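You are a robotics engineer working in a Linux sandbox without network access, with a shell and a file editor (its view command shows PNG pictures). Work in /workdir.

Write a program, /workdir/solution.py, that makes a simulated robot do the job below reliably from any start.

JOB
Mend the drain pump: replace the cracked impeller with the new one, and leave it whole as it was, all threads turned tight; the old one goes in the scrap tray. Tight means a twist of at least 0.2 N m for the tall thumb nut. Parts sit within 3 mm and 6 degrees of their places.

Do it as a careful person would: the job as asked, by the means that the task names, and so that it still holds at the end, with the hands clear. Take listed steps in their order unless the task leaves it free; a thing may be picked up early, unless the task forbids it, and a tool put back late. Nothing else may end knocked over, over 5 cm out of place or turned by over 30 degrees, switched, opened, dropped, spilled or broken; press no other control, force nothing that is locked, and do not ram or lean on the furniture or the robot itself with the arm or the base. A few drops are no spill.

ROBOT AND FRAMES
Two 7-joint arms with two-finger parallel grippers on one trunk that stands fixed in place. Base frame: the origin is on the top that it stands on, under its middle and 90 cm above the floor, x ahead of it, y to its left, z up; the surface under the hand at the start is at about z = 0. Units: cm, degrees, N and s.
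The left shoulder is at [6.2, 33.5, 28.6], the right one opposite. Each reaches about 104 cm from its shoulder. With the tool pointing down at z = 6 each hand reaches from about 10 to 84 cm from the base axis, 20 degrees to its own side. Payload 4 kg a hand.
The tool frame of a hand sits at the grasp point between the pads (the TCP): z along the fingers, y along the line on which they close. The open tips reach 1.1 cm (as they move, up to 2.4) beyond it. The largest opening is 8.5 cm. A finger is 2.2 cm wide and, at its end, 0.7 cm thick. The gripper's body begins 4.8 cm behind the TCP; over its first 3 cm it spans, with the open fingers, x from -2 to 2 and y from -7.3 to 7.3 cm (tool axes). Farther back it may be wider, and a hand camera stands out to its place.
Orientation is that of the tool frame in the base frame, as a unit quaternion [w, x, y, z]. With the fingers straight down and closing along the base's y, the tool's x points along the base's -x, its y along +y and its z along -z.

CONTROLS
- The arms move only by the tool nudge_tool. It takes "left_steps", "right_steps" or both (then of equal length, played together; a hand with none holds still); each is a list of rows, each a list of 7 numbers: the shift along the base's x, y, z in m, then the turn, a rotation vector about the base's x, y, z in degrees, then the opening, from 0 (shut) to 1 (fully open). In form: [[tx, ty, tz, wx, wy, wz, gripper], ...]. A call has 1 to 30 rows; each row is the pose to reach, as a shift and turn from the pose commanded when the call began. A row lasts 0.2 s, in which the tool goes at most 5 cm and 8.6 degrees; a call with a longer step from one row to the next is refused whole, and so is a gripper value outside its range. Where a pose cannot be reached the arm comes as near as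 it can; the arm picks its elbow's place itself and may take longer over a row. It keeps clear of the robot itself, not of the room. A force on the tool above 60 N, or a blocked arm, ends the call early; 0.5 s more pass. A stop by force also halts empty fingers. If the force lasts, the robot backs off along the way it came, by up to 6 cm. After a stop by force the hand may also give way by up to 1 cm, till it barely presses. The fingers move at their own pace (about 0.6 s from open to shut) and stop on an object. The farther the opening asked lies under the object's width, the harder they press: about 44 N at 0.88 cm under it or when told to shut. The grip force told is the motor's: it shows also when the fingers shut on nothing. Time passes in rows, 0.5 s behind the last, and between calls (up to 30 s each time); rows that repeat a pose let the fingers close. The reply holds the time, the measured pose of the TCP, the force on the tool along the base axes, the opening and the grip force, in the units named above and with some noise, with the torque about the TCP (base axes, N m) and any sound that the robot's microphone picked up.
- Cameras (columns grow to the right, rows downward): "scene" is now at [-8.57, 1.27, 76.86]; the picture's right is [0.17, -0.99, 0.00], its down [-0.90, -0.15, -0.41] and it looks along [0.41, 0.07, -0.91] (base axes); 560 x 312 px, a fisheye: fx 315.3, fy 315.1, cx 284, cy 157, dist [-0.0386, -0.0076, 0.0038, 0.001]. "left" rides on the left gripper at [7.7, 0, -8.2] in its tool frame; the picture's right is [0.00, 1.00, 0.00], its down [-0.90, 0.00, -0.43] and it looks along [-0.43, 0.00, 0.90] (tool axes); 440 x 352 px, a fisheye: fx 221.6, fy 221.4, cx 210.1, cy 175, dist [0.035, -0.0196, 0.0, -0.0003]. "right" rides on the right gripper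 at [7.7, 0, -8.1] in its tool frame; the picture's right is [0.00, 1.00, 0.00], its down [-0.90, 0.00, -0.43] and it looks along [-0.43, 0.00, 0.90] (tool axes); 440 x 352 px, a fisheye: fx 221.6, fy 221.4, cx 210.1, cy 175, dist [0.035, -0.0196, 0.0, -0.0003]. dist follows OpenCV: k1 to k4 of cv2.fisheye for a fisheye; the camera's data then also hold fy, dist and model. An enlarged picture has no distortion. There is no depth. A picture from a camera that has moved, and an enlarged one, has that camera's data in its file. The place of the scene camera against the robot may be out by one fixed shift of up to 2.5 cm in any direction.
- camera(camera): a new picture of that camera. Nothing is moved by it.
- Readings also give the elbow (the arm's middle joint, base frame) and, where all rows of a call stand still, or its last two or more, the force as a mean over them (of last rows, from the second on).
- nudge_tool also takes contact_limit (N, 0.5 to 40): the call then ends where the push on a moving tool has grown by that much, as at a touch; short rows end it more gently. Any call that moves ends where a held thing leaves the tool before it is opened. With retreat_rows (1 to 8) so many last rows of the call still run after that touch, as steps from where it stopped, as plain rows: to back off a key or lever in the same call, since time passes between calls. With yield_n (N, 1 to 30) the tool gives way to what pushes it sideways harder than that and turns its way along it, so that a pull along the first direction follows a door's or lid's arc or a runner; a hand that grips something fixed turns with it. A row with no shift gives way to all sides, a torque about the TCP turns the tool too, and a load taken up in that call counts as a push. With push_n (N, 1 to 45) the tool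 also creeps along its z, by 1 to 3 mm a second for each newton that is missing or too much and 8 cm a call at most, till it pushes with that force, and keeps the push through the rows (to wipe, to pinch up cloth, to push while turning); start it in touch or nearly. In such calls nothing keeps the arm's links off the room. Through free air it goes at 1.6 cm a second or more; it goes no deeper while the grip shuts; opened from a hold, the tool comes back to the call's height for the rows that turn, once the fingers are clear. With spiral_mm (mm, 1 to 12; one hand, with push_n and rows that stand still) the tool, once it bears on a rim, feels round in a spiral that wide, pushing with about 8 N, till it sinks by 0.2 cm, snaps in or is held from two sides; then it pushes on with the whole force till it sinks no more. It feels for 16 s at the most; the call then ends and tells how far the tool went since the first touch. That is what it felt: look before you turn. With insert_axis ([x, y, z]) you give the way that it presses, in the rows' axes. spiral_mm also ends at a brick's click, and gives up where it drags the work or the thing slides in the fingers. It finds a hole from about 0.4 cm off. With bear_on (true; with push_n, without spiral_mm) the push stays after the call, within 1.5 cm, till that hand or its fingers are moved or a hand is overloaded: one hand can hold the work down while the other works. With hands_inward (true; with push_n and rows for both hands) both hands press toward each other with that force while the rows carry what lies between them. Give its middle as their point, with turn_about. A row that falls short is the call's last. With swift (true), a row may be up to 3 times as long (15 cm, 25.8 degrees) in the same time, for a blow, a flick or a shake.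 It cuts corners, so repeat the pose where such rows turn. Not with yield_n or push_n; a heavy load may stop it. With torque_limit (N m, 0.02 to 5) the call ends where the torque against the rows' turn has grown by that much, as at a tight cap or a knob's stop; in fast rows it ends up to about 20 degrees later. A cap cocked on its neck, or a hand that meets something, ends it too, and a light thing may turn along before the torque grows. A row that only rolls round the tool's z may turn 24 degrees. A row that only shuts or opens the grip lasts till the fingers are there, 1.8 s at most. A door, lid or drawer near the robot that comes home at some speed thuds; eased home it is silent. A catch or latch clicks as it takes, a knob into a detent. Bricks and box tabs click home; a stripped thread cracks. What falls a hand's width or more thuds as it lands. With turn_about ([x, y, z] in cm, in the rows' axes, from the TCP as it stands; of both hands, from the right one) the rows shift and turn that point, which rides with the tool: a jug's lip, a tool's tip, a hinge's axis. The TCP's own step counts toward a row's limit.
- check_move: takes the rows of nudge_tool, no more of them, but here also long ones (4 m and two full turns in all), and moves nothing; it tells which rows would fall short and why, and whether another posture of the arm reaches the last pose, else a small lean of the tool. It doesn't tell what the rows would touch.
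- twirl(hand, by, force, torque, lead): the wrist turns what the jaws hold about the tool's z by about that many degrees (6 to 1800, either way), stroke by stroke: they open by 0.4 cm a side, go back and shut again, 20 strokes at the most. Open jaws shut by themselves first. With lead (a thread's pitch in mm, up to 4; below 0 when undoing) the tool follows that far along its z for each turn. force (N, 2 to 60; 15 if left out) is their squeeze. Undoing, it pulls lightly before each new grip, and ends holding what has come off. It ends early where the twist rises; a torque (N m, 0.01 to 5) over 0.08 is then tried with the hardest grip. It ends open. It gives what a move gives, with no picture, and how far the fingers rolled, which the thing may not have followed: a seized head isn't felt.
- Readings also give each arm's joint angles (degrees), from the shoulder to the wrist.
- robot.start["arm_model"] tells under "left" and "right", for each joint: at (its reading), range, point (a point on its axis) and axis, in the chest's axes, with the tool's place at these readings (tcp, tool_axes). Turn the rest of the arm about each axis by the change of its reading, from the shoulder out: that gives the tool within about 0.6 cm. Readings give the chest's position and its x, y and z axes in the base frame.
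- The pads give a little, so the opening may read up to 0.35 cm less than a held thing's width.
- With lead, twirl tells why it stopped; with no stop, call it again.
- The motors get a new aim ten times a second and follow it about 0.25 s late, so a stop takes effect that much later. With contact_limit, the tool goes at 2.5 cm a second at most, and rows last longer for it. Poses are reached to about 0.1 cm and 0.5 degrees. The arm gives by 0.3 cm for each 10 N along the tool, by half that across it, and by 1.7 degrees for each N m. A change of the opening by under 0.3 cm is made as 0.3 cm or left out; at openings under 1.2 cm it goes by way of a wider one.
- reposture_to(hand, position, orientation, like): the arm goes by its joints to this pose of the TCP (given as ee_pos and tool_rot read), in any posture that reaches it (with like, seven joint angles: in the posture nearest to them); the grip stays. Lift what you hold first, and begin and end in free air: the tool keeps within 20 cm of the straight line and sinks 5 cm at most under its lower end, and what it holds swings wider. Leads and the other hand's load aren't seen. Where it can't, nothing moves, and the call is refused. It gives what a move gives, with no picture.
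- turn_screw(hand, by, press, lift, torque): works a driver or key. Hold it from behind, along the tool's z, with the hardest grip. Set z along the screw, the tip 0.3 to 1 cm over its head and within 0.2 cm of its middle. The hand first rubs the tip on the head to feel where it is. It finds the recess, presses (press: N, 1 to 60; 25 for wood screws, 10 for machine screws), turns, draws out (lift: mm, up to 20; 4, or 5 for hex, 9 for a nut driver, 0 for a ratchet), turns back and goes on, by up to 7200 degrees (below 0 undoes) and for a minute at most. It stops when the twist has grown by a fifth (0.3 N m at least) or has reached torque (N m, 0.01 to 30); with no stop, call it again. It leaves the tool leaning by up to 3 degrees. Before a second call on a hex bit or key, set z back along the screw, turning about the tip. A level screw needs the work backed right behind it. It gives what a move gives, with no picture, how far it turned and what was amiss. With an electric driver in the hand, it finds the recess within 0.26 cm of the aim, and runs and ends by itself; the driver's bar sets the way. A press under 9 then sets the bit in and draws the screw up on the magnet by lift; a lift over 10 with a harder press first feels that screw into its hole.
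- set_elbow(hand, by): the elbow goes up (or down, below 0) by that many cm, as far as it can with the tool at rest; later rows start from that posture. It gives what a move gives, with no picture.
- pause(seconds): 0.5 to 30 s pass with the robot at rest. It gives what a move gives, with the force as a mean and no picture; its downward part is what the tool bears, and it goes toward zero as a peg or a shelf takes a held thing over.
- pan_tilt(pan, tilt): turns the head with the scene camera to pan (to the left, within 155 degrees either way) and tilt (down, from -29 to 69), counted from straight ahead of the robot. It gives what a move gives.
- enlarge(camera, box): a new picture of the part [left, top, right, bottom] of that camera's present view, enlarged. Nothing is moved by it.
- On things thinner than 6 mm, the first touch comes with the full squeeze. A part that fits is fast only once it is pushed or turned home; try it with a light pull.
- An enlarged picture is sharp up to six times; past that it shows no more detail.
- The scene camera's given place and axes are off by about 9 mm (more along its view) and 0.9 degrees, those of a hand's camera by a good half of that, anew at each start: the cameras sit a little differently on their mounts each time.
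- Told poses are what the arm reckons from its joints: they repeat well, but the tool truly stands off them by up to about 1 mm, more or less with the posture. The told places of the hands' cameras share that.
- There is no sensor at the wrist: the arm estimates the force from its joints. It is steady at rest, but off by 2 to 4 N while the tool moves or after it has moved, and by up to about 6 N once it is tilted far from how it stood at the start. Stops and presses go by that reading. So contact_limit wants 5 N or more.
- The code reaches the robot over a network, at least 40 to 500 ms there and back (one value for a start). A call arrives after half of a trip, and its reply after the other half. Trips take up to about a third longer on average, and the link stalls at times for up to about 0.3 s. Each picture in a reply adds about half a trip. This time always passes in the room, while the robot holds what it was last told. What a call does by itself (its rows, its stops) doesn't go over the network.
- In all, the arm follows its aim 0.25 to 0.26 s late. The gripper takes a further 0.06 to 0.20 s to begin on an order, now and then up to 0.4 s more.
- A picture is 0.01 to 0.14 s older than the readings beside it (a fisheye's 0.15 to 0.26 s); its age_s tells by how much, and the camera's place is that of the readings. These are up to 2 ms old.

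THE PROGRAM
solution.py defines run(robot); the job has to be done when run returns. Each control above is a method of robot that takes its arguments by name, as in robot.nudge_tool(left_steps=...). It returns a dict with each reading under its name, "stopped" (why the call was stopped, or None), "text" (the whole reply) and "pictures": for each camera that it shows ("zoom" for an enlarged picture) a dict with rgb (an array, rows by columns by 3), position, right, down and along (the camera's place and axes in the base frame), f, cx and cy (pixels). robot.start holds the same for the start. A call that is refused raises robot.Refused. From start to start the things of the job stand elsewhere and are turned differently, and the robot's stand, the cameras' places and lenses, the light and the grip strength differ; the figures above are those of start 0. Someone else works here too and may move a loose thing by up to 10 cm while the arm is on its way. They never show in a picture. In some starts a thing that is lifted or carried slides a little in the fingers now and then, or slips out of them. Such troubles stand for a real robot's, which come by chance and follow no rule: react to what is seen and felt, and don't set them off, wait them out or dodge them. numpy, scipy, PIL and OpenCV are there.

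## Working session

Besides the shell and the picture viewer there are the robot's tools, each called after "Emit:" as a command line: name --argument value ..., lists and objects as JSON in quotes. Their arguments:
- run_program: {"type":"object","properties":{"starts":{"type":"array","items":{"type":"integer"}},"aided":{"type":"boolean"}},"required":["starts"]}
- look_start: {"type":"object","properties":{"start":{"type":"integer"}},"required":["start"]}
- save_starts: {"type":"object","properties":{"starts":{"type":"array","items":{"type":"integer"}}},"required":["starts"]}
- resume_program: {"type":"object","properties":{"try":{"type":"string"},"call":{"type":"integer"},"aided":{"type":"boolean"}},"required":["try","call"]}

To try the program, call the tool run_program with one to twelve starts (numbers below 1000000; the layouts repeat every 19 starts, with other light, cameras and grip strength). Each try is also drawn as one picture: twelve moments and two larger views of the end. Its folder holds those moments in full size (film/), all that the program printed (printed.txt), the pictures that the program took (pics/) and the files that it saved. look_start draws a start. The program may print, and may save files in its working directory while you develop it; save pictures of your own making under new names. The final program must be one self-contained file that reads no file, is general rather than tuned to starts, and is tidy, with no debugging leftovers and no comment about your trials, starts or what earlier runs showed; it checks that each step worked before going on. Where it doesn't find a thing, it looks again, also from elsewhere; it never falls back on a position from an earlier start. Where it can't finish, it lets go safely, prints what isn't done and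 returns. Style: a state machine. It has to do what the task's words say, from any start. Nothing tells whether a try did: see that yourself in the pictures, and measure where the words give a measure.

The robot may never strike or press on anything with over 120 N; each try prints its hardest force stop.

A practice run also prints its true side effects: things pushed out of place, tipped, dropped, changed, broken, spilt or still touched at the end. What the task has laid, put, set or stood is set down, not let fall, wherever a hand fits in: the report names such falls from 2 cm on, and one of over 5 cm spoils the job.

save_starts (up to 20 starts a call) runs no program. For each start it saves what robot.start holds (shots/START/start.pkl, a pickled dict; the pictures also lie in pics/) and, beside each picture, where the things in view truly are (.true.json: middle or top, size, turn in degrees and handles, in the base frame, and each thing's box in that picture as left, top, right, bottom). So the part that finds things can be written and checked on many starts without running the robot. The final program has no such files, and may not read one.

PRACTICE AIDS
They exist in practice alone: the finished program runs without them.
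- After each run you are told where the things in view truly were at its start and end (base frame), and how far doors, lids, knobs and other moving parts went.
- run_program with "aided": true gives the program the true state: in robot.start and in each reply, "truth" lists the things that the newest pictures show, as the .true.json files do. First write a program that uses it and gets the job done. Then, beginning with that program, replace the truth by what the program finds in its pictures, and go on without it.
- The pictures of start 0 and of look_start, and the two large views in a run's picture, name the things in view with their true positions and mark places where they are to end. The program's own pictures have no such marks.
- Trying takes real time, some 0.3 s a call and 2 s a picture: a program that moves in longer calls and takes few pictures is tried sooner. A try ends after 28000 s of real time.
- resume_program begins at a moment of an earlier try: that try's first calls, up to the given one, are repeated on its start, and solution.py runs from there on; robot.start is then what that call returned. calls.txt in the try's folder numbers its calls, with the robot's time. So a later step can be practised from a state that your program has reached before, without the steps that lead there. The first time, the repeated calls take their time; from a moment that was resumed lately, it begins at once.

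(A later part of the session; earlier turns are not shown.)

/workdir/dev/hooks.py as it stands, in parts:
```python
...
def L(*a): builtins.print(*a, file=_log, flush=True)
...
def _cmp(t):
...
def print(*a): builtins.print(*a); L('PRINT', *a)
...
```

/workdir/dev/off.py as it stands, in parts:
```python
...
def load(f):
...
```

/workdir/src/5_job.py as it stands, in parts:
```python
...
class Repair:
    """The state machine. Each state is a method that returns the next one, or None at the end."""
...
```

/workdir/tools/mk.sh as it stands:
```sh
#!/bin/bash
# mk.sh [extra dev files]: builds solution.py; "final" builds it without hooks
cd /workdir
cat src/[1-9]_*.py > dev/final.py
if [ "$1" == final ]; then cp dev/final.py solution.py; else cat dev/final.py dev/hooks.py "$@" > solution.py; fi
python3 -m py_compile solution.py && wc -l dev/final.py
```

```bash
cd /workdir && cat src/2_sight.py; ls runs dev tools
```

```text
# ------------------------------------------------------------------------------------------- sight

Edges = namedtuple("Edges", "points along out change")
Match = namedtuple("Match", "share count pose")

# How freely a fit may shift and turn a thing along and about the axes of a frame.
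STANDING = (0.5, 0.5, 0, 0, 0, 5)
ROUGH = (1, 1, 1, 0, 0, 5)
LEANING = (0.5, 0.5, 0.3, 6, 6, 6)
THREADED = (0.05, 0.05, 0.5, 0, 0, 2)
GRIPPED = (0.1, 0.1, 0, 0, 0, 5)
SLIDING = (0.2, 0.1, 1, 0.5, 4, 10)
CAMERA_PLAY = (0.6, 0.6, 0.6, 0.6, 0.6, 0.6)

SURE, CERTAIN = 0.55, 0.7               # share of an outline that is enough, and that leaves no doubt


def camera_pose(picture):
    axes = np.c_[picture["right"], picture["down"], picture["along"]]
    return pose(picture["position"], turn_of(axes))


class View:
    """A picture, the pose of the camera that took it, and the hand that hides a part of it."""

    def __init__(self, picture, camera, hand):
        self.picture, self.camera, self.hand = picture, camera, copy.copy(hand)
        self.image = cv2.GaussianBlur(np.sqrt(picture["rgb"].astype(np.float32)), (0, 0), 0.8)

    @property
    def eye(self):
        return self.camera[:3, 3]

    def project(self, points):
        lens, seen = self.picture, apply(inv(self.camera), points)
        if lens.get("model") == "fisheye":
            aside = np.hypot(seen[..., 0], seen[..., 1]) + 1e-9
            angle = np.arctan2(aside, seen[..., 2])
            scale = angle * np.polyval([*lens["dist"][::-1], 1], angle * angle) / aside
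        else:
            scale = 1 / np.maximum(seen[..., 2], 1e-3)
        focal, centre = [lens["f"], lens.get("fy", lens["f"])], [lens["cx"], lens["cy"]]
        return seen[..., :2] * scale[..., None] * focal + centre

    def shows(self, points):
        pixels = self.project(points)
        inside = (pixels > 4).all(-1) & (pixels < np.subtract(self.image.shape[1::-1], 5)).all(-1)
        return inside & (unit(points - self.eye) @ self.camera[:3, 2] > 0.5)

    def colours(self, points):
        """Colours at a two-dimensional array of points."""
        pixels = self.project(points).astype(np.float32)
        return cv2.remap(self.image, pixels, None, cv2.INTER_LINEAR, borderMode=cv2.BORDER_REPLICATE)

    def pixel_size(self, point):
        return norm(point - self.eye) / self.picture["f"]

    def cast(self, scene, rays):
        return cast([self.hand, *scene], self.eye, rays)


def outline(view, thing, scene):
    """The visible edges of a thing and its riders, with the change of colour expected across them."""
    step = max(0.08, thing.radius / 30)
    found = []
    for member in [thing] + [other for other in scene if other.carrier is thing]:
        for solid in member.solids:
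            frame = member.pose @ solid.at
            for points, along in solid.edges(apply(inv(frame), view.eye), step):
                found.append((apply(frame, points), along @ frame[:3, :3].T, np.full(len(points), solid.paint)))
    points, along, own = map(np.concatenate, zip(*found))
    rays = points - view.eye
    side = unit(np.cross(along, rays))
    depth, paint = view.cast(scene, np.vstack([rays + 0.02 * side, rays - 0.02 * side]))
    behind, paint = (depth.reshape(2, -1) - 1) * norm(rays, axis=1), paint.reshape(2, -1)
    inner = (paint == own) & (abs(behind) < 1.5) & (behind[::-1] > -0.05)
    keep = inner.any(0) & (paint[0] != paint[1]) & (paint != VAGUE).all(0) & view.shows(points)
    out = np.where(inner[0, :, None], -side, side)
    change = unit(PALETTE[np.where(inner[0], paint[1], paint[0])] - PALETTE[own])
    return Edges(points[keep], along[keep], out[keep], change[keep])


def measure(view, edges, reach):
    """How far outward the picture shows each edge point, and how clearly (0 to 1)."""
    pixel = view.pixel_size(edges.points.mean(0))
    step = max(reach / 12, 0.7 * pixel)
    offsets = span(reach + 3 * step, step)
    across = edges.points[:, None] + offsets[:, None] * edges.out[:, None]
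    aside = max(step, 1.5 * pixel) * edges.along[:, None]
    profile = np.mean([view.colours(across + k * aside) for k in (-1, 0, 1)], axis=0)
    slope = np.einsum("nsc,nc->ns", profile[:, 2:] - profile[:, :-2], edges.change)
    before, at, after, offsets = slope[:, :-2], slope[:, 1:-1], slope[:, 2:], offsets[2:-2]
    peaks = np.where((at >= before) & (at >= after), np.maximum(at, 0), 0)
    best = np.arange(len(at)), (peaks * np.exp(-(offsets / reach) ** 2)).argmax(1)
    bend = np.minimum(before[best] - 2 * at[best] + after[best], -1e-6)
    between = np.clip(0.5 * (before[best] - after[best]) / bend, -1, 1)
    return offsets[best[1]] + between * step, np.clip((peaks[best] - 0.2) / 0.6, 0, 1)


def leverage(edges, frame):
    """How far each edge point moves outward per shift along, and turn about, the axes of a frame."""
    axes = frame[:3, :3]
    return np.c_[edges.out @ axes, np.radians(np.cross(edges.points - frame[:3, 3], edges.out)) @ axes]


def solve(levers, offsets, weights, slack, so_far, reach):
    """The motion that best explains the offsets, ignoring outliers and held back by the slack."""
    stiffness = np.maximum(slack, 1e-4) ** -2.0
    motion = np.zeros(len(slack))
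    for _ in range(6):
        trust = weights / (1 + (3 * (offsets - levers @ motion) / reach) ** 2) / 0.06 ** 2
        motion = np.linalg.solve((levers.T * trust) @ levers + np.diag(stiffness),
                                 (levers.T * trust) @ offsets - stiffness * so_far)
    return motion


def fit(views, thing, scene, slack, frame, reach):
    """Move a thing until its outline lies on the edges in the pictures.

    Returns the share of the outline that the pictures bear out, and the outline's number of points.
    """
    finest = max(max(0.07, 1.5 * view.pixel_size(thing.middle), 0.0035 * norm(thing.middle - view.eye))
                 for view in views)
    so_far = np.zeros(6)
    for reach in np.geomspace(max(reach, finest), finest, 4):
        outlines = [(view, outline(view, thing, scene)) for view in views]
        found = [(leverage(edges, frame), *measure(view, edges, reach))
                 for view, edges in outlines if len(edges.points) >= 12]
        if not found:
            return 0.0, 0
        levers, offsets, weights = map(np.concatenate, zip(*found))
        motion = solve(levers, offsets, weights, slack, so_far, reach)
        moved = frame @ pose(motion[:3], motion[3:])
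        thing.pose, frame, so_far = moved @ inv(frame) @ thing.pose, moved, so_far + motion
    return np.mean(weights * (abs(offsets - levers @ motion) < 0.75 * finest)), len(offsets)


def settle(views, thing, scene, slack, reach, enough=CERTAIN):
    """Fit a thing as it stands. Where that explains too little of a part, it may lean on something."""
    share, count = fit(views, thing, scene, slack, pose(thing.middle), reach)
    standing = Match(share, count, thing.pose)
    if share < enough and isinstance(thing, Part):
        for _ in range(2):
            share, count = fit(views, thing, scene, LEANING, pose(thing.middle), reach)
        if share > standing.share + 0.12:
            return Match(share, count, thing.pose)
    thing.pose = standing.pose
    return standing


def sweep(view, thing, scene, shifts, grain):
    """Try the thing's outline at many shifts. Returns the best score, and the pose that has it."""
    edges = outline(view, thing, scene)
    if len(edges.points) < 12:
        return -np.inf, thing.pose
    some = slice(None, None, 1 + len(edges.points) // 160)
    places, across = edges.points[some] + shifts[:, None], grain * edges.out[some]
    contrast = np.einsum("snc,nc->sn", view.colours(places + across) - view.colours(places - across),
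                         edges.change[some])
    scores = (np.clip(contrast, -1, 2.5).mean(1) - 0.8) * len(edges.points)
    return scores.max(), pose(shifts[scores.argmax()]) @ thing.pose


def grain_of(thing):
    return 0.12 + 0.035 * thing.radius


def level_shifts(reach, step):
    return lattice(span(reach, step), span(reach, step), 0).reshape(-1, 3)


def guesses(view, thing, scene, spot, facing):
    """The likeliest poses of a thing near a spot, out of all the ways in which it can lie."""
    ray, grain = spot - view.eye, grain_of(thing)
    others = [other for other in scene if other is not thing]
    floor = landing(others, view.eye, ray) if isinstance(thing, Part) else BOARD_TOP
    shifts, found, distinct = level_shifts(1.2 + 0.25 * thing.size, grain), [], []
    for rest in thing.rests + thing.leanings:
        middle = apply(rest, UP * thing.height / 2)
        place = view.eye + ray * (floor + middle[2] - view.eye[2]) / ray[2]
        repeats = thing.repeats if abs(rest[2, 2]) > 0.999 else 360
        for turn in span(repeats / 2, np.degrees(2 * grain / thing.size)):
            thing.pose = pose(place, (facing + turn) * UP) @ pose(-middle) @ rest
            found.append(sweep(view, thing, scene, shifts, grain))
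    for _, guess in sorted(found, key=lambda option: -option[0]):
        if len(distinct) < 7 and all(norm(turn_of(guess @ inv(other))) > 14 for other in distinct):
            distinct.append(guess)
    return distinct


def match_both(views, thing, scene, guess):
    """Fit a part to two views, from a guess that suits the first but may be at the wrong distance."""
    thing.pose, grain = guess, grain_of(thing)
    shifts = np.outer(span(8, grain), unit(thing.middle - views[0].eye))
    slid = sweep(views[1], thing, scene, shifts, grain)[1]
    if norm((slid - guess)[:3, 3]) > 0.6:
        thing.pose = slid
    match = settle(views, thing, scene, STANDING, 2.5 * grain)
    sunk = thing.middle[2] < min(thing.radius, thing.height / 2) - 0.3
    return Match(0.0, 0, match.pose) if sunk else match


def best_match(thing, matches):
    """The match that explains the most. A thing seldom leans, so that takes more proof."""
    def worth(match):
        leans = all(abs(tilt_of(match.pose) - tilt_of(rest)) > 8 for rest in thing.rests)
        return (match.share - 0.45 - 0.13 * leans) * match.count

    return max(matches, key=worth)


def unlike(colours, paint, darkest=0.72):
    """How far colours are from a paint, allowing for shade."""
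    light = (colours * paint).sum(-1, keepdims=True) / (paint * paint).sum(-1, keepdims=True)
    return norm(colours - np.clip(light, darkest, 1.15) * paint, axis=-1)


def shows_colours(views, thing, scene):
    """Whether the pictures show each of a thing's paints, where the model has it."""
    across, seen = span(thing.size, thing.size / 12), {paint: [] for paint in thing.paints}
    for view in views:
        points = thing.middle + lattice(across, across, 0).reshape(-1, 3) @ view.camera[:3, :3].T
        depth, paints = view.cast(scene, points - view.eye)
        own = (cast([thing], view.eye, points - view.eye)[0] <= depth) & view.shows(points)
        for paint in seen:
            seen[paint].extend(view.colours(points[None])[0][own & (paints == paint)])
    return all(len(colours) > 3 and unlike(np.median(colours, axis=0), PALETTE[paint], 0.55) < 2.2
               for paint, colours in seen.items())


class Eye:
    """The camera of a hand."""

    def __init__(self, robot, arm):
        self.robot, self.arm = robot, arm
        self.lens = robot.start["pictures"][arm.side]
        self.mount = inv(arm.pose) @ camera_pose(self.lens)
        self.error = np.eye(4)          # the camera's true pose in the frame of its told one

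    def view(self, reply):
        picture = next(iter(reply["pictures"].values()))
        self.arm.pose = camera_pose(picture) @ inv(self.mount)
        return View(picture, camera_pose(picture) @ self.error, self.arm)

    def whole(self):
        return self.view(self.robot.camera(camera=self.arm.side))

    def zoom(self, point, radius):
        wide = View(self.lens, self.arm.pose @ self.mount @ self.error, self.arm)
        frame = np.array(wide.image.shape[1::-1])
        half = int(np.clip(radius / wide.pixel_size(point), frame[0] / 12, 140))
        middle = np.clip(wide.project(point), half, frame - half)
        box = [int(corner) for corner in (*(middle - half), *(middle + half))]
        return self.view(self.robot.enlarge(camera=self.arm.side, box=box))

    def calibrate(self, views, thing, scene):
        """Find the camera's error from views of one thing, taken with the wrist rolled to all sides."""
        slack, so_far = np.r_[STANDING, CAMERA_PLAY], np.zeros(12)
        for reach in (0.6, 0.4, 0.25, 0.15, 0.08, 0.08):
            found = []
            for view in views:
                view.camera = camera_pose(view.picture) @ self.error
                edges = outline(view, thing, scene)
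                levers = np.c_[leverage(edges, thing.pose), -leverage(edges, view.camera)]
                found.append((levers, *measure(view, edges, reach)))
            levers, offsets, weights = map(np.concatenate, zip(*found))
            motion = solve(levers, offsets, weights, slack, so_far, reach)
            thing.pose = thing.pose @ pose(motion[:3], motion[3:6])
            self.error, so_far = self.error @ pose(motion[6:9], motion[9:]), so_far + motion
        return np.mean(weights * (abs(offsets - levers @ motion) < 0.08))


dev:
P.json
ba.py
drop.py
final.py
fix.pkl
geo.py
hooks.py
models.py
off.py
rests.py
state.py
t1.py
t10.py
t2.py
t3.py
t4.py
t5.py
t6.py
t7.py
t7b.py
t8.py
t9.py
view0.py
x1.py
x2.py
x3.py

runs:
002_start0
003_start0
004_start0
005_start1
005_start10
005_start14
005_start17
005_start2
005_start3
005_start5
005_start6
006_start0
007_start0
007_start10
007_start17
007_start3
008_start0
008_start10
008_start17
008_start3
009_start10
009_start17
009_start3
009_start5
010_start5
011_start10
011_start12
011_start17
011_start3
012_start17
013_start17
014_start17
015_start23
015_start26
015_start27
015_start28
016_start26

tools:
brief.sh
e1.py
e2.py
e3.py
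e4.py
e5.py
ed.py
lg.py
lib0.py
mk.sh
mont.py
pk.py
state.py
summ.py
truths.py
```

```bash
cd /workdir && cat dev/x3.py; cat tools/brief.sh; python3 - <<'E'
import pickle,glob,numpy as np
for f in sorted(glob.glob('shots/*/start.pkl'),key=lambda s:int(s.split('/')[1])):
    s=pickle.load(open(f,'rb'))
    print(f.split('/')[1], s['left_ee_pos'], s['left_elbow'], s['right_ee_pos'], s['right_elbow'])
E
```

```text
def run(robot):
    rep, N = resume(robot); b = rep.bench; px, py = b.motor.pose[:2, 3]
    for name, at, lean, h in [('thumb nut 1', (30, -5), (30, 0, 0), 6), ('shaft cap', (22, -10), (0, -50, 0), 4), ('new impeller', (34, 30), (0, 0, 0), 11),
        ('thumb nut 2', (px + 3.5, py + 2), (0, 0, 0), 11), ('housing', (px - 1, py + 0.5), (0, 0, 0), 11), ('housing', (28, -14), (-70, 0, 0), 14), ('thumb nut 3', (px - 2, py - 6.3), (0, 0, 0), 11), ('new impeller', (px - 2, py - 6.5), (0, 0, 0), 11)]:
        if N[name] in b.things: drop_test(rep, N[name], at, lean, h)
#!/bin/bash
# brief.sh LOG: states on one line, with the notable events between
grep -v "^   \.[0-9]\| see .* True\|undisturbed True" "$1" | sed -E 's/( [01]\.[0-9]{2}\/[0-9]+)+//; s/ cpu .*//; s/np.float64//g; s/ +/ /g' | awk '/^== /{s=$2; if($2=="approach"||$2=="carry"){match($0,/goal [a-z]+/); s=s"("substr($0,RSTART+5,RLENGTH-5)")"}; if ($2=="approach") s=s"@"$(NF-2); printf "%s ", s; nl=1; next} {if(nl)print ""; nl=0; print substr($0,1,170)}'
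0 [43.75, 44.91, 27.36] [18.3, 29.69, 68.72] [37.38, 4.02, 31.08] [17.5, -19.9, 66.93]
1 [46.22, 59.41, 29.1] [24.4, 37.51, 66.1] [37.62, 0.64, 34.19] [16.51, -22.5, 67.89]
2 [45.37, 60.2, 28.42] [22.39, 40.01, 66.7] [37.59, -1.88, 33.32] [15.79, -24.2, 68.51]
3 [45.94, 44.18, 33.64] [19.4, 27.49, 68.12] [37.58, -3.17, 35.22] [15.2, -25.09, 68.9]
4 [41.89, 46.66, 37.02] [15.71, 29.2, 69.39] [37.5, 2.11, 33.89] [16.91, -21.52, 67.62]
5 [40.1, 36.69, 32.63] [13.9, 54.1, 64.11] [37.62, 1.04, 28.12] [17.51, -21.6, 67.41]
6 [34.86, 47.4, 37.02] [6.61, 33.8, 70.7] [37.59, -1.43, 30.51] [17.1, -24.2, 68.22]
7 [41.83, 41.99, 27.55] [15.91, 27.8, 69.19] [37.58, -1.02, 28.49] [16.7, -22.9, 67.99]
8 [41.16, 51.96, 32.23] [15.9, 34.3, 69.5] [37.44, 4.02, 31.52] [17.49, -19.89, 66.88]
9 [45.83, 45.39, 32.57] [19.21, 29.29, 68.4] [37.55, 2.77, 33.32] [17.1, -20.88, 67.3]
10 [40.6, 47.79, 28.64] [14.89, 32.8, 69.71] [37.65, 0.8, 30.66] [17.0, -22.11, 67.7]
11 [45.04, 43.61, 33.42] [17.79, 28.39, 68.69] [37.6, 1.1, 36.46] [16.29, -22.0, 67.91]
12 [41.4, 35.2, 33.85] [15.4, 52.89, 64.5] [37.62, 2.68, 27.4] [17.89, -20.39, 66.89]
13 [44.71, 55.15, 29.81] [21.31, 35.3, 67.71] [37.57, 3.01, 36.76] [17.41, -21.2, 67.31]
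14 [45.96, 59.01, 29.7] [23.93, 37.4, 66.38] [37.31, 4.77, 35.32] [17.61, -19.69, 66.81]
15 [37.57, 47.05, 35.58] [9.21, 34.1, 70.5] [37.6, -0.68, 30.83] [16.6, -23.31, 68.11]
16 [43.52, 45.02, 37.25] [14.42, 33.5, 69.8] [37.59, -1.98, 32.14] [16.4, -24.59, 68.51]
17 [44.99, 43.66, 35.65] [17.49, 28.5, 68.8] [37.13, 5.79, 29.4] [18.13, -18.49, 66.21]
18 [40.65, 47.72, 30.59] [15.6, 30.4, 69.51] [37.58, 0.71, 34.29] [16.0, -22.0, 67.88]
```

```bash
cd /workdir && cat > dev/x4.py <<'E'
def _stop(self):
    L('idle', self.arm.reply['left_ee_pos'], self.arm.reply['left_elbow'])
    for t in self.bench.things[1:]: L('  ', t.name, _cmp(t))
    self.tasks.clear()
    return None
Repair.choose = _stop
E
tools/mk.sh dev/x4.py
```

```text
1484 dev/final.py
```

Emit:
run_program --starts '[26,1,2,5,12,13,16,11]' --aided true

```text
start 26: the program ran to its end; ended at 70 s after 23 calls; force stops 0; side effects: none; picture: runs/017_start26/film.png
truly, at the start (base frame, cm): pump motor middle [28.5, 11.0, 5.4], turned -90.0 degrees; new impeller middle [26.5, -20.0, 1.8], turned -90.0 degrees; pump housing middle [28.6, 11.0, 10.4], turned -90.0 degrees; shaft cap middle [28.5, 11.0, 9.9], turned -90.0 degrees; tall thumb nut middle [33.9, 11.0, 9.9], turned -90.0 degrees; tall thumb nut middle [26.2, 15.9, 9.9], turned -90.0 degrees; tall thumb nut middle [26.2, 6.1, 9.9], turned -90.0 degrees; scrap top [23.5, 30.0, 1.3], turned -90.0 degrees; stain remover trigger middle [56.5, 59.7, 18.1], turned to -0.0 degrees (shut 0.0, open 20.0); starch trigger middle [40.4, 60.3, 18.1], turned to -0.0 degrees (shut 0.0, open 20.0); starch spray bottle middle [43.9, 61.0, 11.6], turned -170.0 degrees; stain remover spray bottle middle [59.9, 60.9, 11.6],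 turned -160.0 degrees; leaflet middle [54.0, -12.8, 13.7], turned -90.0 degrees; iron heat dial middle [57.5, 28.5, 7.9], turned to 0.0 degrees (shut 0.0, open 270.0); iron plug middle [67.8, -5.0, 17.2], turned -90.0 degrees; clothes brush middle [26.0, 61.0, 1.8], turned -176.0 degrees
truly, at the end (base frame, cm): pump motor middle [28.5, 11.0, 5.4], turned -90.0 degrees; new impeller middle [26.5, -20.0, 1.8], turned -90.0 degrees; pump housing middle [28.6, 11.0, 10.4], turned -90.0 degrees; shaft cap middle [28.5, 11.0, 9.9], turned -90.0 degrees; tall thumb nut middle [33.9, 11.0, 9.9], turned -90.0 degrees; tall thumb nut middle [26.2, 15.9, 9.9], turned -90.0 degrees; tall thumb nut middle [26.2, 6.1, 9.9], turned -90.0 degrees; cracked impeller middle [28.5, 11.0, 8.2], turned -90.0 degrees; scrap top [23.5, 30.0, 1.3], turned -90.0 degrees; starch trigger middle [40.4, 60.3, 18.1], turned to -0.0 degrees (shut 0.0, open 20.0); starch spray bottle middle [43.9, 61.0, 11.6], turned -170.0 degrees; stain remover trigger middle [56.5, 59.7, 18.1], turned to -0.0 degrees (shut 0.0, open 20.0); blue project board middle [29.5, 11.0, 0.5], turned -90.0 degrees; scrap tray middle [23.5, 30.0, 2.3], turned -90.0 degrees; clothes brush middle [26.0, 61.0, 1.8], turned -176.0 degrees; iron heat dial middle [57.5, 28.5, 7.9], turned to 0.0 degrees (shut 0.0, open 270.0)
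truly, parts that move: stain remover trigger turns from 0 (shut) to 20 (open) degrees: -0 at the start, -0 to -0 on the way, -0 at the end; starch trigger turns from 0 (shut) to 20 (open) degrees: -0 at the start, -0 to -0 on the way, -0 at the end; iron heat dial turns from 0 (shut) to 270 (open) degrees: 0 at the start, 0 to 0 on the way, 0 at the end; steamer lid turns from 0 (shut) to 95 (open) degrees: -0 at the start, -0 to -0 on the way, -0 at the end

start 1: the program ran to its end; ended at 69 s after 25 calls; force stops 0; side effects: none; picture: runs/017_start1/film.png
truly, at the start (base frame, cm): pump motor middle [28.5, 11.0, 5.4], turned -90.0 degrees; new impeller middle [26.5, -20.0, 1.8], turned -90.0 degrees; pump housing middle [28.6, 11.0, 10.4], turned -90.0 degrees; shaft cap middle [28.5, 11.0, 9.9], turned -90.0 degrees; tall thumb nut middle [33.9, 11.0, 9.9], turned -90.0 degrees; tall thumb nut middle [26.2, 15.9, 9.9], turned -90.0 degrees; tall thumb nut middle [26.2, 6.1, 9.9], turned -90.0 degrees; cracked impeller middle [28.5, 11.0, 8.2], turned -90.0 degrees; scrap top [23.5, 30.0, 1.3], turned -90.0 degrees; starch trigger middle [40.4, 60.3, 18.1], turned to -0.0 degrees (shut 0.0, open 20.0); stain remover trigger middle [56.5, 59.7, 18.1], turned to -0.0 degrees (shut 0.0, open 20.0); starch spray bottle middle [43.9, 61.0, 11.6], turned -170.0 degrees; stain remover spray bottle middle [59.9, 60.9, 11.6], turned -160.0 degrees; leaflet middle [54.0, -12.8, 13.7], turned -90.0 degrees; clothes brush middle [26.0, 61.0, 1.8], turned -176.0 degrees; iron plug middle [67.8, -5.0, 17.2], turned -90.0 degrees
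truly, at the end (base frame, cm): pump motor middle [28.5, 11.0, 5.4], turned -90.0 degrees; new impeller middle [26.5, -20.0, 1.8], turned -90.0 degrees; pump housing middle [28.6, 11.0, 10.4], turned -90.0 degrees; shaft cap middle [28.5, 11.0, 9.9], turned -90.0 degrees; tall thumb nut middle [33.9, 11.0, 9.9], turned -90.0 degrees; tall thumb nut middle [26.2, 15.9, 9.9], turned -90.0 degrees; tall thumb nut middle [26.2, 6.1, 9.9], turned -90.0 degrees; cracked impeller middle [28.5, 11.0, 8.2], turned -90.0 degrees; scrap top [23.5, 30.0, 1.3], turned -90.0 degrees; starch trigger middle [40.4, 60.3, 18.1], turned to -0.0 degrees (shut 0.0, open 20.0); starch spray bottle middle [43.9, 61.0, 11.6], turned -170.0 degrees; stain remover trigger middle [56.5, 59.7, 18.1], turned to -0.0 degrees (shut 0.0, open 20.0); blue project board middle [29.5, 11.0, 0.5], turned -90.0 degrees; scrap tray middle [23.5, 30.0, 2.3], turned -90.0 degrees; clothes brush middle [26.0, 61.0, 1.8], turned -176.0 degrees; iron heat dial middle [57.5, 28.5, 7.9], turned to 0.0 degrees (shut 0.0, open 270.0)
truly, parts that move: starch trigger turns from 0 (shut) to 20 (open) degrees: -0 at the start, -0 to -0 on the way, -0 at the end; stain remover trigger turns from 0 (shut) to 20 (open) degrees: -0 at the start, -0 to -0 on the way, -0 at the end; iron heat dial turns from 0 (shut) to 270 (open) degrees: 0 at the start, 0 to 0 on the way, 0 at the end; steamer lid turns from 0 (shut) to 95 (open) degrees: -0 at the start, -0 to -0 on the way, -0 at the end

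start 2: the program ran to its end; ended at 70 s after 23 calls; force stops 0; side effects: none; picture: runs/017_start2/film.png
truly, at the start (base frame, cm): pump motor middle [28.5, 11.0, 5.4], turned -90.0 degrees; new impeller middle [26.5, -20.0, 1.8], turned -90.0 degrees; pump housing middle [28.6, 11.0, 10.4], turned -90.0 degrees; shaft cap middle [28.5, 11.0, 9.9], turned -90.0 degrees; tall thumb nut middle [33.9, 11.0, 9.9], turned -90.0 degrees; tall thumb nut middle [26.2, 15.9, 9.9], turned -90.0 degrees; tall thumb nut middle [26.2, 6.1, 9.9], turned -90.0 degrees; scrap top [23.5, 30.0, 1.3], turned -90.0 degrees; starch trigger middle [40.4, 60.3, 18.1], turned to -0.0 degrees (shut 0.0, open 20.0); stain remover trigger middle [56.5, 59.7, 18.1], turned to -0.0 degrees (shut 0.0, open 20.0); starch spray bottle middle [43.9, 61.0, 11.6], turned -170.0 degrees; stain remover spray bottle middle [59.9, 60.9, 11.6], turned -160.0 degrees; leaflet middle [54.0, -12.8, 13.7], turned -90.0 degrees; clothes brush middle [26.0, 61.0, 1.8], turned -176.0 degrees; iron plug middle [67.8, -5.0, 17.2], turned -90.0 degrees; blue project board middle [29.5, 11.0, 0.5], turned -90.0 degrees
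truly, at the end (base frame, cm): pump motor middle [28.5, 11.0, 5.4], turned -90.0 degrees; new impeller middle [26.5, -20.0, 1.8], turned -90.0 degrees; pump housing middle [28.6, 11.0, 10.4], turned -90.0 degrees; shaft cap middle [28.5, 11.0, 9.9], turned -90.0 degrees; tall thumb nut middle [33.9, 11.0, 9.9], turned -90.0 degrees; tall thumb nut middle [26.2, 15.9, 9.9], turned -90.0 degrees; tall thumb nut middle [26.2, 6.1, 9.9], turned -90.0 degrees; cracked impeller middle [28.5, 11.0, 8.2], turned -90.0 degrees; scrap top [23.5, 30.0, 1.3], turned -90.0 degrees; starch trigger middle [40.4, 60.3, 18.1], turned to -0.0 degrees (shut 0.0, open 20.0); starch spray bottle middle [43.9, 61.0, 11.6], turned -170.0 degrees; stain remover trigger middle [56.5, 59.7, 18.1], turned to -0.0 degrees (shut 0.0, open 20.0); blue project board middle [29.5, 11.0, 0.5], turned -90.0 degrees; scrap tray middle [23.5, 30.0, 2.3], turned -90.0 degrees; clothes brush middle [26.0, 61.0, 1.8], turned -176.0 degrees; iron heat dial middle [57.5, 28.5, 7.9], turned to 0.0 degrees (shut 0.0, open 270.0)
truly, parts that move: starch trigger turns from 0 (shut) to 20 (open) degrees: -0 at the start, -0 to -0 on the way, -0 at the end; stain remover trigger turns from 0 (shut) to 20 (open) degrees: -0 at the start, -0 to -0 on the way, -0 at the end; iron heat dial turns from 0 (shut) to 270 (open) degrees: 0 at the start, 0 to 0 on the way, 0 at the end; steamer lid turns from 0 (shut) to 95 (open) degrees: -0 at the start, -0 to -0 on the way, -0 at the end

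start 5: the program ran to its end; ended at 74 s after 23 calls; force stops 0; side effects: none; picture: runs/017_start5/film.png
truly, at the start (base frame, cm): pump motor middle [28.5, 11.0, 5.4], turned -90.0 degrees; new impeller middle [26.5, -20.0, 1.8], turned -90.0 degrees; pump housing middle [28.6, 11.0, 10.4], turned -90.0 degrees; shaft cap middle [28.5, 11.0, 9.9], turned -90.0 degrees; tall thumb nut middle [33.9, 11.0, 9.9], turned -90.0 degrees; tall thumb nut middle [26.2, 15.9, 9.9], turned -90.0 degrees; tall thumb nut middle [26.2, 6.1, 9.9], turned -90.0 degrees; cracked impeller middle [28.5, 11.0, 8.2], turned -90.0 degrees; scrap top [23.5, 30.0, 1.3], turned -90.0 degrees; starch trigger middle [40.4, 60.3, 18.1], turned to -0.0 degrees (shut 0.0, open 20.0); leaflet middle [54.0, -12.8, 13.7], turned -90.0 degrees; blue project board middle [29.5, 11.0, 0.5], turned -90.0 degrees; iron heat dial middle [57.5, 28.5, 7.9], turned to 0.0 degrees (shut 0.0, open 270.0); stain remover trigger middle [56.5, 59.7, 18.1], turned to -0.0 degrees (shut 0.0, open 20.0); starch spray bottle middle [43.9, 61.0, 11.6], turned -170.0 degrees; iron cord middle [62.2, 1.9, 3.4]
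truly, at the end (base frame, cm): pump motor middle [28.5, 11.0, 5.4], turned -90.0 degrees; new impeller middle [26.5, -20.0, 1.8], turned -90.0 degrees; pump housing middle [28.6, 11.0, 10.4], turned -90.0 degrees; shaft cap middle [28.5, 11.0, 9.9], turned -90.0 degrees; tall thumb nut middle [33.9, 11.0, 9.9], turned -90.0 degrees; tall thumb nut middle [26.2, 15.9, 9.9], turned -90.0 degrees; tall thumb nut middle [26.2, 6.1, 9.9], turned -90.0 degrees; cracked impeller middle [28.5, 11.0, 8.2], turned -90.0 degrees; scrap top [23.5, 30.0, 1.3], turned -90.0 degrees; starch trigger middle [40.4, 60.3, 18.1], turned to -0.0 degrees (shut 0.0, open 20.0); starch spray bottle middle [43.9, 61.0, 11.6], turned -170.0 degrees; stain remover trigger middle [56.5, 59.7, 18.1], turned to -0.0 degrees (shut 0.0, open 20.0); blue project board middle [29.5, 11.0, 0.5], turned -90.0 degrees; scrap tray middle [23.5, 30.0, 2.3], turned -90.0 degrees; clothes brush middle [26.0, 61.0, 1.8], turned -176.0 degrees; iron heat dial middle [57.5, 28.5, 7.9], turned to 0.0 degrees (shut 0.0, open 270.0)
truly, parts that move: starch trigger turns from 0 (shut) to 20 (open) degrees: -0 at the start, -0 to -0 on the way, -0 at the end; iron heat dial turns from 0 (shut) to 270 (open) degrees: 0 at the start, 0 to 0 on the way, 0 at the end; stain remover trigger turns from 0 (shut) to 20 (open) degrees: -0 at the start, -0 to -0 on the way, -0 at the end; steamer lid turns from 0 (shut) to 95 (open) degrees: -0 at the start, -0 to -0 on the way, -0 at the end

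start 12: the program ran to its end; ended at 461 s after 98 calls; force stops 0; side effects: none; picture: runs/017_start12/film.png
truly, at the start (base frame, cm): pump motor middle [33.5, 11.0, 5.4], turned -90.0 degrees; new impeller middle [31.5, -20.0, 1.8], turned -90.0 degrees; pump housing middle [33.6, 11.0, 10.4], turned -90.0 degrees; shaft cap middle [33.5, 11.0, 9.9], turned -90.0 degrees; tall thumb nut middle [38.9, 11.0, 9.9], turned -90.0 degrees; tall thumb nut middle [31.2, 15.9, 9.9], turned -90.0 degrees; tall thumb nut middle [31.2, 6.1, 9.9], turned -90.0 degrees; cracked impeller middle [33.5, 11.0, 8.2], turned -90.0 degrees; scrap top [28.5, 30.0, 1.3], turned -90.0 degrees; blue project board middle [34.5, 11.0, 0.5], turned -90.0 degrees; starch trigger middle [45.4, 60.3, 18.1], turned to -0.0 degrees (shut 0.0, open 20.0); leaflet middle [59.0, -12.8, 13.7], turned -90.0 degrees; iron heat dial middle [62.5, 28.5, 7.9], turned to 0.0 degrees (shut 0.0, open 270.0); scrap tray middle [28.5, 30.0, 2.3], turned -90.0 degrees; stain remover trigger middle [61.5, 59.7, 18.1], turned to -0.0 degrees (shut 0.0, open 20.0); starch spray bottle middle [48.9, 61.0, 11.6], turned -170.0 degrees
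truly, at the end (base frame, cm): pump motor middle [33.5, 11.0, 5.4], turned -90.0 degrees; new impeller middle [31.5, -20.0, 1.8], turned -90.0 degrees; pump housing middle [33.6, 11.0, 10.4], turned -90.0 degrees; shaft cap middle [33.5, 11.0, 9.9], turned -90.0 degrees; tall thumb nut middle [38.9, 11.0, 9.9], turned -90.0 degrees; tall thumb nut middle [31.2, 15.9, 9.9], turned -90.0 degrees; tall thumb nut middle [31.2, 6.1, 9.9], turned -90.0 degrees; cracked impeller middle [33.5, 11.0, 8.2], turned -90.0 degrees; scrap top [28.5, 30.0, 1.3], turned -90.0 degrees; starch trigger middle [45.4, 60.3, 18.1], turned to -0.0 degrees (shut 0.0, open 20.0); starch spray bottle middle [48.9, 61.0, 11.6], turned -170.0 degrees; blue project board middle [34.5, 11.0, 0.5], turned -90.0 degrees; scrap tray middle [28.5, 30.0, 2.3], turned -90.0 degrees; clothes brush middle [31.0, 61.0, 1.8], turned -176.0 degrees; stain remover trigger middle [61.5, 59.7, 18.1], turned to -0.0 degrees (shut 0.0, open 20.0); iron heat dial middle [62.5, 28.5, 7.9], turned to 0.0 degrees (shut 0.0, open 270.0)
truly, parts that move: starch trigger turns from 0 (shut) to 20 (open) degrees: -0 at the start, -0 to -0 on the way, -0 at the end; iron heat dial turns from 0 (shut) to 270 (open) degrees: 0 at the start, 0 to 0 on the way, 0 at the end; stain remover trigger turns from 0 (shut) to 20 (open) degrees: -0 at the start, -0 to -0 on the way, -0 at the end; steamer lid turns from 0 (shut) to 95 (open) degrees: -0 at the start, -0 to -0 on the way, -0 at the end; steam button slides from 0 (shut) to 3 (open) mm: -0 at the start, -0 to -0 on the way, -0 at the end; steamer switch turns from 0 (shut) to 50 (open) degrees: -0 at the start, -0 to -0 on the way, -0 at the end

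start 13: the program ran to its end; ended at 72 s after 23 calls; force stops 0; side effects: none; picture: runs/017_start13/film.png
truly, at the start (base frame, cm): pump motor middle [28.5, 11.0, 5.4], turned -90.0 degrees; new impeller middle [26.5, -20.0, 1.8], turned -90.0 degrees; pump housing middle [28.6, 11.0, 10.4], turned -90.0 degrees; shaft cap middle [28.5, 11.0, 9.9], turned -90.0 degrees; tall thumb nut middle [33.9, 11.0, 9.9], turned -90.0 degrees; tall thumb nut middle [26.2, 15.9, 9.9], turned -90.0 degrees; tall thumb nut middle [26.2, 6.1, 9.9], turned -90.0 degrees; cracked impeller middle [28.5, 11.0, 8.2], turned -90.0 degrees; scrap top [23.5, 30.0, 1.3], turned -90.0 degrees; starch trigger middle [40.4, 60.3, 18.1], turned to -0.0 degrees (shut 0.0, open 20.0); stain remover trigger middle [56.5, 59.7, 18.1], turned to -0.0 degrees (shut 0.0, open 20.0); starch spray bottle middle [43.9, 61.0, 11.6], turned -170.0 degrees; stain remover spray bottle middle [59.9, 60.9, 11.6], turned -160.0 degrees; clothes brush middle [26.0, 61.0, 1.8], turned -176.0 degrees; leaflet middle [54.0, -12.8, 13.7], turned -90.0 degrees; iron plug middle [67.8, -5.0, 17.2], turned -90.0 degrees
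truly, at the end (base frame, cm): pump motor middle [28.5, 11.0, 5.4], turned -90.0 degrees; new impeller middle [26.5, -20.0, 1.8], turned -90.0 degrees; pump housing middle [28.6, 11.0, 10.4], turned -90.0 degrees; shaft cap middle [28.5, 11.0, 9.9], turned -90.0 degrees; tall thumb nut middle [33.9, 11.0, 9.9], turned -90.0 degrees; tall thumb nut middle [26.2, 15.9, 9.9], turned -90.0 degrees; tall thumb nut middle [26.2, 6.1, 9.9], turned -90.0 degrees; cracked impeller middle [28.5, 11.0, 8.2], turned -90.0 degrees; scrap top [23.5, 30.0, 1.3], turned -90.0 degrees; starch trigger middle [40.4, 60.3, 18.1], turned to -0.0 degrees (shut 0.0, open 20.0); starch spray bottle middle [43.9, 61.0, 11.6], turned -170.0 degrees; stain remover trigger middle [56.5, 59.7, 18.1], turned to -0.0 degrees (shut 0.0, open 20.0); blue project board middle [29.5, 11.0, 0.5], turned -90.0 degrees; scrap tray middle [23.5, 30.0, 2.3], turned -90.0 degrees; clothes brush middle [26.0, 61.0, 1.8], turned -176.0 degrees; iron heat dial middle [57.5, 28.5, 7.9], turned to 0.0 degrees (shut 0.0, open 270.0)
truly, parts that move: starch trigger turns from 0 (shut) to 20 (open) degrees: -0 at the start, -0 to -0 on the way, -0 at the end; stain remover trigger turns from 0 (shut) to 20 (open) degrees: -0 at the start, -0 to -0 on the way, -0 at the end; iron heat dial turns from 0 (shut) to 270 (open) degrees: 0 at the start, 0 to 0 on the way, 0 at the end; steamer lid turns from 0 (shut) to 95 (open) degrees: -0 at the start, -0 to -0 on the way, -0 at the end; steam button slides from 0 (shut) to 3 (open) mm: -0 at the start, -0 to -0 on the way, -0 at the end

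start 16: the program ran to its end; ended at 73 s after 23 calls; force stops 0; side effects: none; picture: runs/017_start16/film.png
truly, at the start (base frame, cm): pump motor middle [33.5, 11.0, 5.4], turned -90.0 degrees; new impeller middle [31.5, -20.0, 1.8], turned -90.0 degrees; pump housing middle [33.6, 11.0, 10.4], turned -90.0 degrees; tall thumb nut middle [38.9, 11.0, 9.9], turned -90.0 degrees; tall thumb nut middle [31.2, 15.9, 9.9], turned -90.0 degrees; tall thumb nut middle [31.2, 6.1, 9.9], turned -90.0 degrees; scrap top [28.5, 30.0, 1.3], turned -90.0 degrees; starch trigger middle [45.4, 60.4, 18.1], turned to -0.0 degrees (shut 0.0, open 20.0); stain remover trigger middle [61.5, 59.7, 18.1], turned to -0.0 degrees (shut 0.0, open 20.0); starch spray bottle middle [48.9, 61.0, 11.6], turned -170.0 degrees; leaflet middle [59.0, -12.8, 13.7], turned -90.0 degrees; blue project board middle [34.5, 11.0, 0.5], turned -90.0 degrees; iron plug middle [72.8, -5.0, 17.2], turned -90.0 degrees; stain remover spray bottle middle [64.9, 61.0, 11.6], turned -160.0 degrees; iron heat dial middle [62.5, 28.5, 7.9], turned to 0.0 degrees (shut 0.0, open 270.0); clothes brush middle [31.0, 61.0, 1.8], turned -176.0 degrees
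truly, at the end (base frame, cm): pump motor middle [33.5, 11.0, 5.4], turned -90.0 degrees; new impeller middle [31.5, -20.0, 1.8], turned -90.0 degrees; pump housing middle [33.6, 11.0, 10.4], turned -90.0 degrees; shaft cap middle [33.5, 11.0, 9.9], turned -90.0 degrees; tall thumb nut middle [38.9, 11.0, 9.9], turned -90.0 degrees; tall thumb nut middle [31.2, 15.9, 9.9], turned -90.0 degrees; tall thumb nut middle [31.2, 6.1, 9.9], turned -90.0 degrees; cracked impeller middle [33.5, 11.0, 8.2], turned -90.0 degrees; scrap top [28.5, 30.0, 1.3], turned -90.0 degrees; starch trigger middle [45.4, 60.4, 18.1], turned to -0.0 degrees (shut 0.0, open 20.0); starch spray bottle middle [48.9, 61.0, 11.6], turned -170.0 degrees; blue project board middle [34.5, 11.0, 0.5], turned -90.0 degrees; scrap tray middle [28.5, 30.0, 2.3], turned -90.0 degrees; clothes brush middle [31.0, 61.0, 1.8], turned -176.0 degrees; stain remover trigger middle [61.5, 59.7, 18.1], turned to -0.0 degrees (shut 0.0, open 20.0); iron heat dial middle [62.5, 28.5, 7.9], turned to 0.0 degrees (shut 0.0, open 270.0)
truly, parts that move: starch trigger turns from 0 (shut) to 20 (open) degrees: -0 at the start, -0 to -0 on the way, -0 at the end; stain remover trigger turns from 0 (shut) to 20 (open) degrees: -0 at the start, -0 to -0 on the way, -0 at the end; iron heat dial turns from 0 (shut) to 270 (open) degrees: 0 at the start, 0 to 0 on the way, 0 at the end; steamer lid turns from 0 (shut) to 95 (open) degrees: -0 at the start, -0 to -0 on the way, -0 at the end; steam button slides from 0 (shut) to 3 (open) mm: -0 at the start, -0 to -0 on the way, -0 at the end

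start 11: the program ran to its end; ended at 81 s after 23 calls; force stops 0; side effects: none; picture: runs/017_start11/film.png
truly, at the start (base frame, cm): pump motor middle [28.5, 11.0, 5.4], turned -90.0 degrees; new impeller middle [26.5, -20.0, 1.8], turned -90.0 degrees; pump housing middle [28.6, 11.0, 10.4], turned -90.0 degrees; shaft cap middle [28.5, 11.0, 9.9], turned -90.0 degrees; tall thumb nut middle [33.9, 11.0, 9.9], turned -90.0 degrees; tall thumb nut middle [26.2, 15.9, 9.9], turned -90.0 degrees; tall thumb nut middle [26.2, 6.1, 9.9], turned -90.0 degrees; cracked impeller middle [28.5, 11.0, 8.2], turned -90.0 degrees; scrap top [23.5, 30.0, 1.3], turned -90.0 degrees; starch trigger middle [40.4, 60.4, 18.1], turned to -0.0 degrees (shut 0.0, open 20.0); stain remover trigger middle [56.5, 59.7, 18.1], turned to -0.0 degrees (shut 0.0, open 20.0); starch spray bottle middle [43.9, 61.0, 11.6], turned -170.0 degrees; iron heat dial middle [57.5, 28.5, 7.9], turned to 0.0 degrees (shut 0.0, open 270.0); stain remover spray bottle middle [59.9, 61.0, 11.6], turned -160.0 degrees; leaflet middle [54.0, -12.8, 13.7], turned -90.0 degrees; iron plug middle [67.8, -5.0, 17.2], turned -90.0 degrees
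truly, at the end (base frame, cm): pump motor middle [28.5, 11.0, 5.4], turned -90.0 degrees; new impeller middle [26.5, -20.0, 1.8], turned -90.0 degrees; pump housing middle [28.6, 11.0, 10.4], turned -90.0 degrees; shaft cap middle [28.5, 11.0, 9.9], turned -90.0 degrees; tall thumb nut middle [33.9, 11.0, 9.9], turned -90.0 degrees; tall thumb nut middle [26.2, 15.9, 9.9], turned -90.0 degrees; tall thumb nut middle [26.2, 6.1, 9.9], turned -90.0 degrees; cracked impeller middle [28.5, 11.0, 8.2], turned -90.0 degrees; scrap top [23.5, 30.0, 1.3], turned -90.0 degrees; starch trigger middle [40.4, 60.4, 18.1], turned to -0.0 degrees (shut 0.0, open 20.0); starch spray bottle middle [43.9, 61.0, 11.6], turned -170.0 degrees; stain remover trigger middle [56.5, 59.7, 18.1], turned to -0.0 degrees (shut 0.0, open 20.0); blue project board middle [29.5, 11.0, 0.5], turned -90.0 degrees; scrap tray middle [23.5, 30.0, 2.3], turned -90.0 degrees; clothes brush middle [26.0, 61.0, 1.8], turned -176.0 degrees; iron heat dial middle [57.5, 28.5, 7.9], turned to 0.0 degrees (shut 0.0, open 270.0)
truly, parts that move: starch trigger turns from 0 (shut) to 20 (open) degrees: -0 at the start, -0 to -0 on the way, -0 at the end; stain remover trigger turns from 0 (shut) to 20 (open) degrees: -0 at the start, -0 to -0 on the way, -0 at the end; iron heat dial turns from 0 (shut) to 270 (open) degrees: 0 at the start, 0 to 0 on the way, 0 at the end; steamer lid turns from 0 (shut) to 95 (open) degrees: -0 at the start, -0 to -0 on the way, -0 at the end
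```

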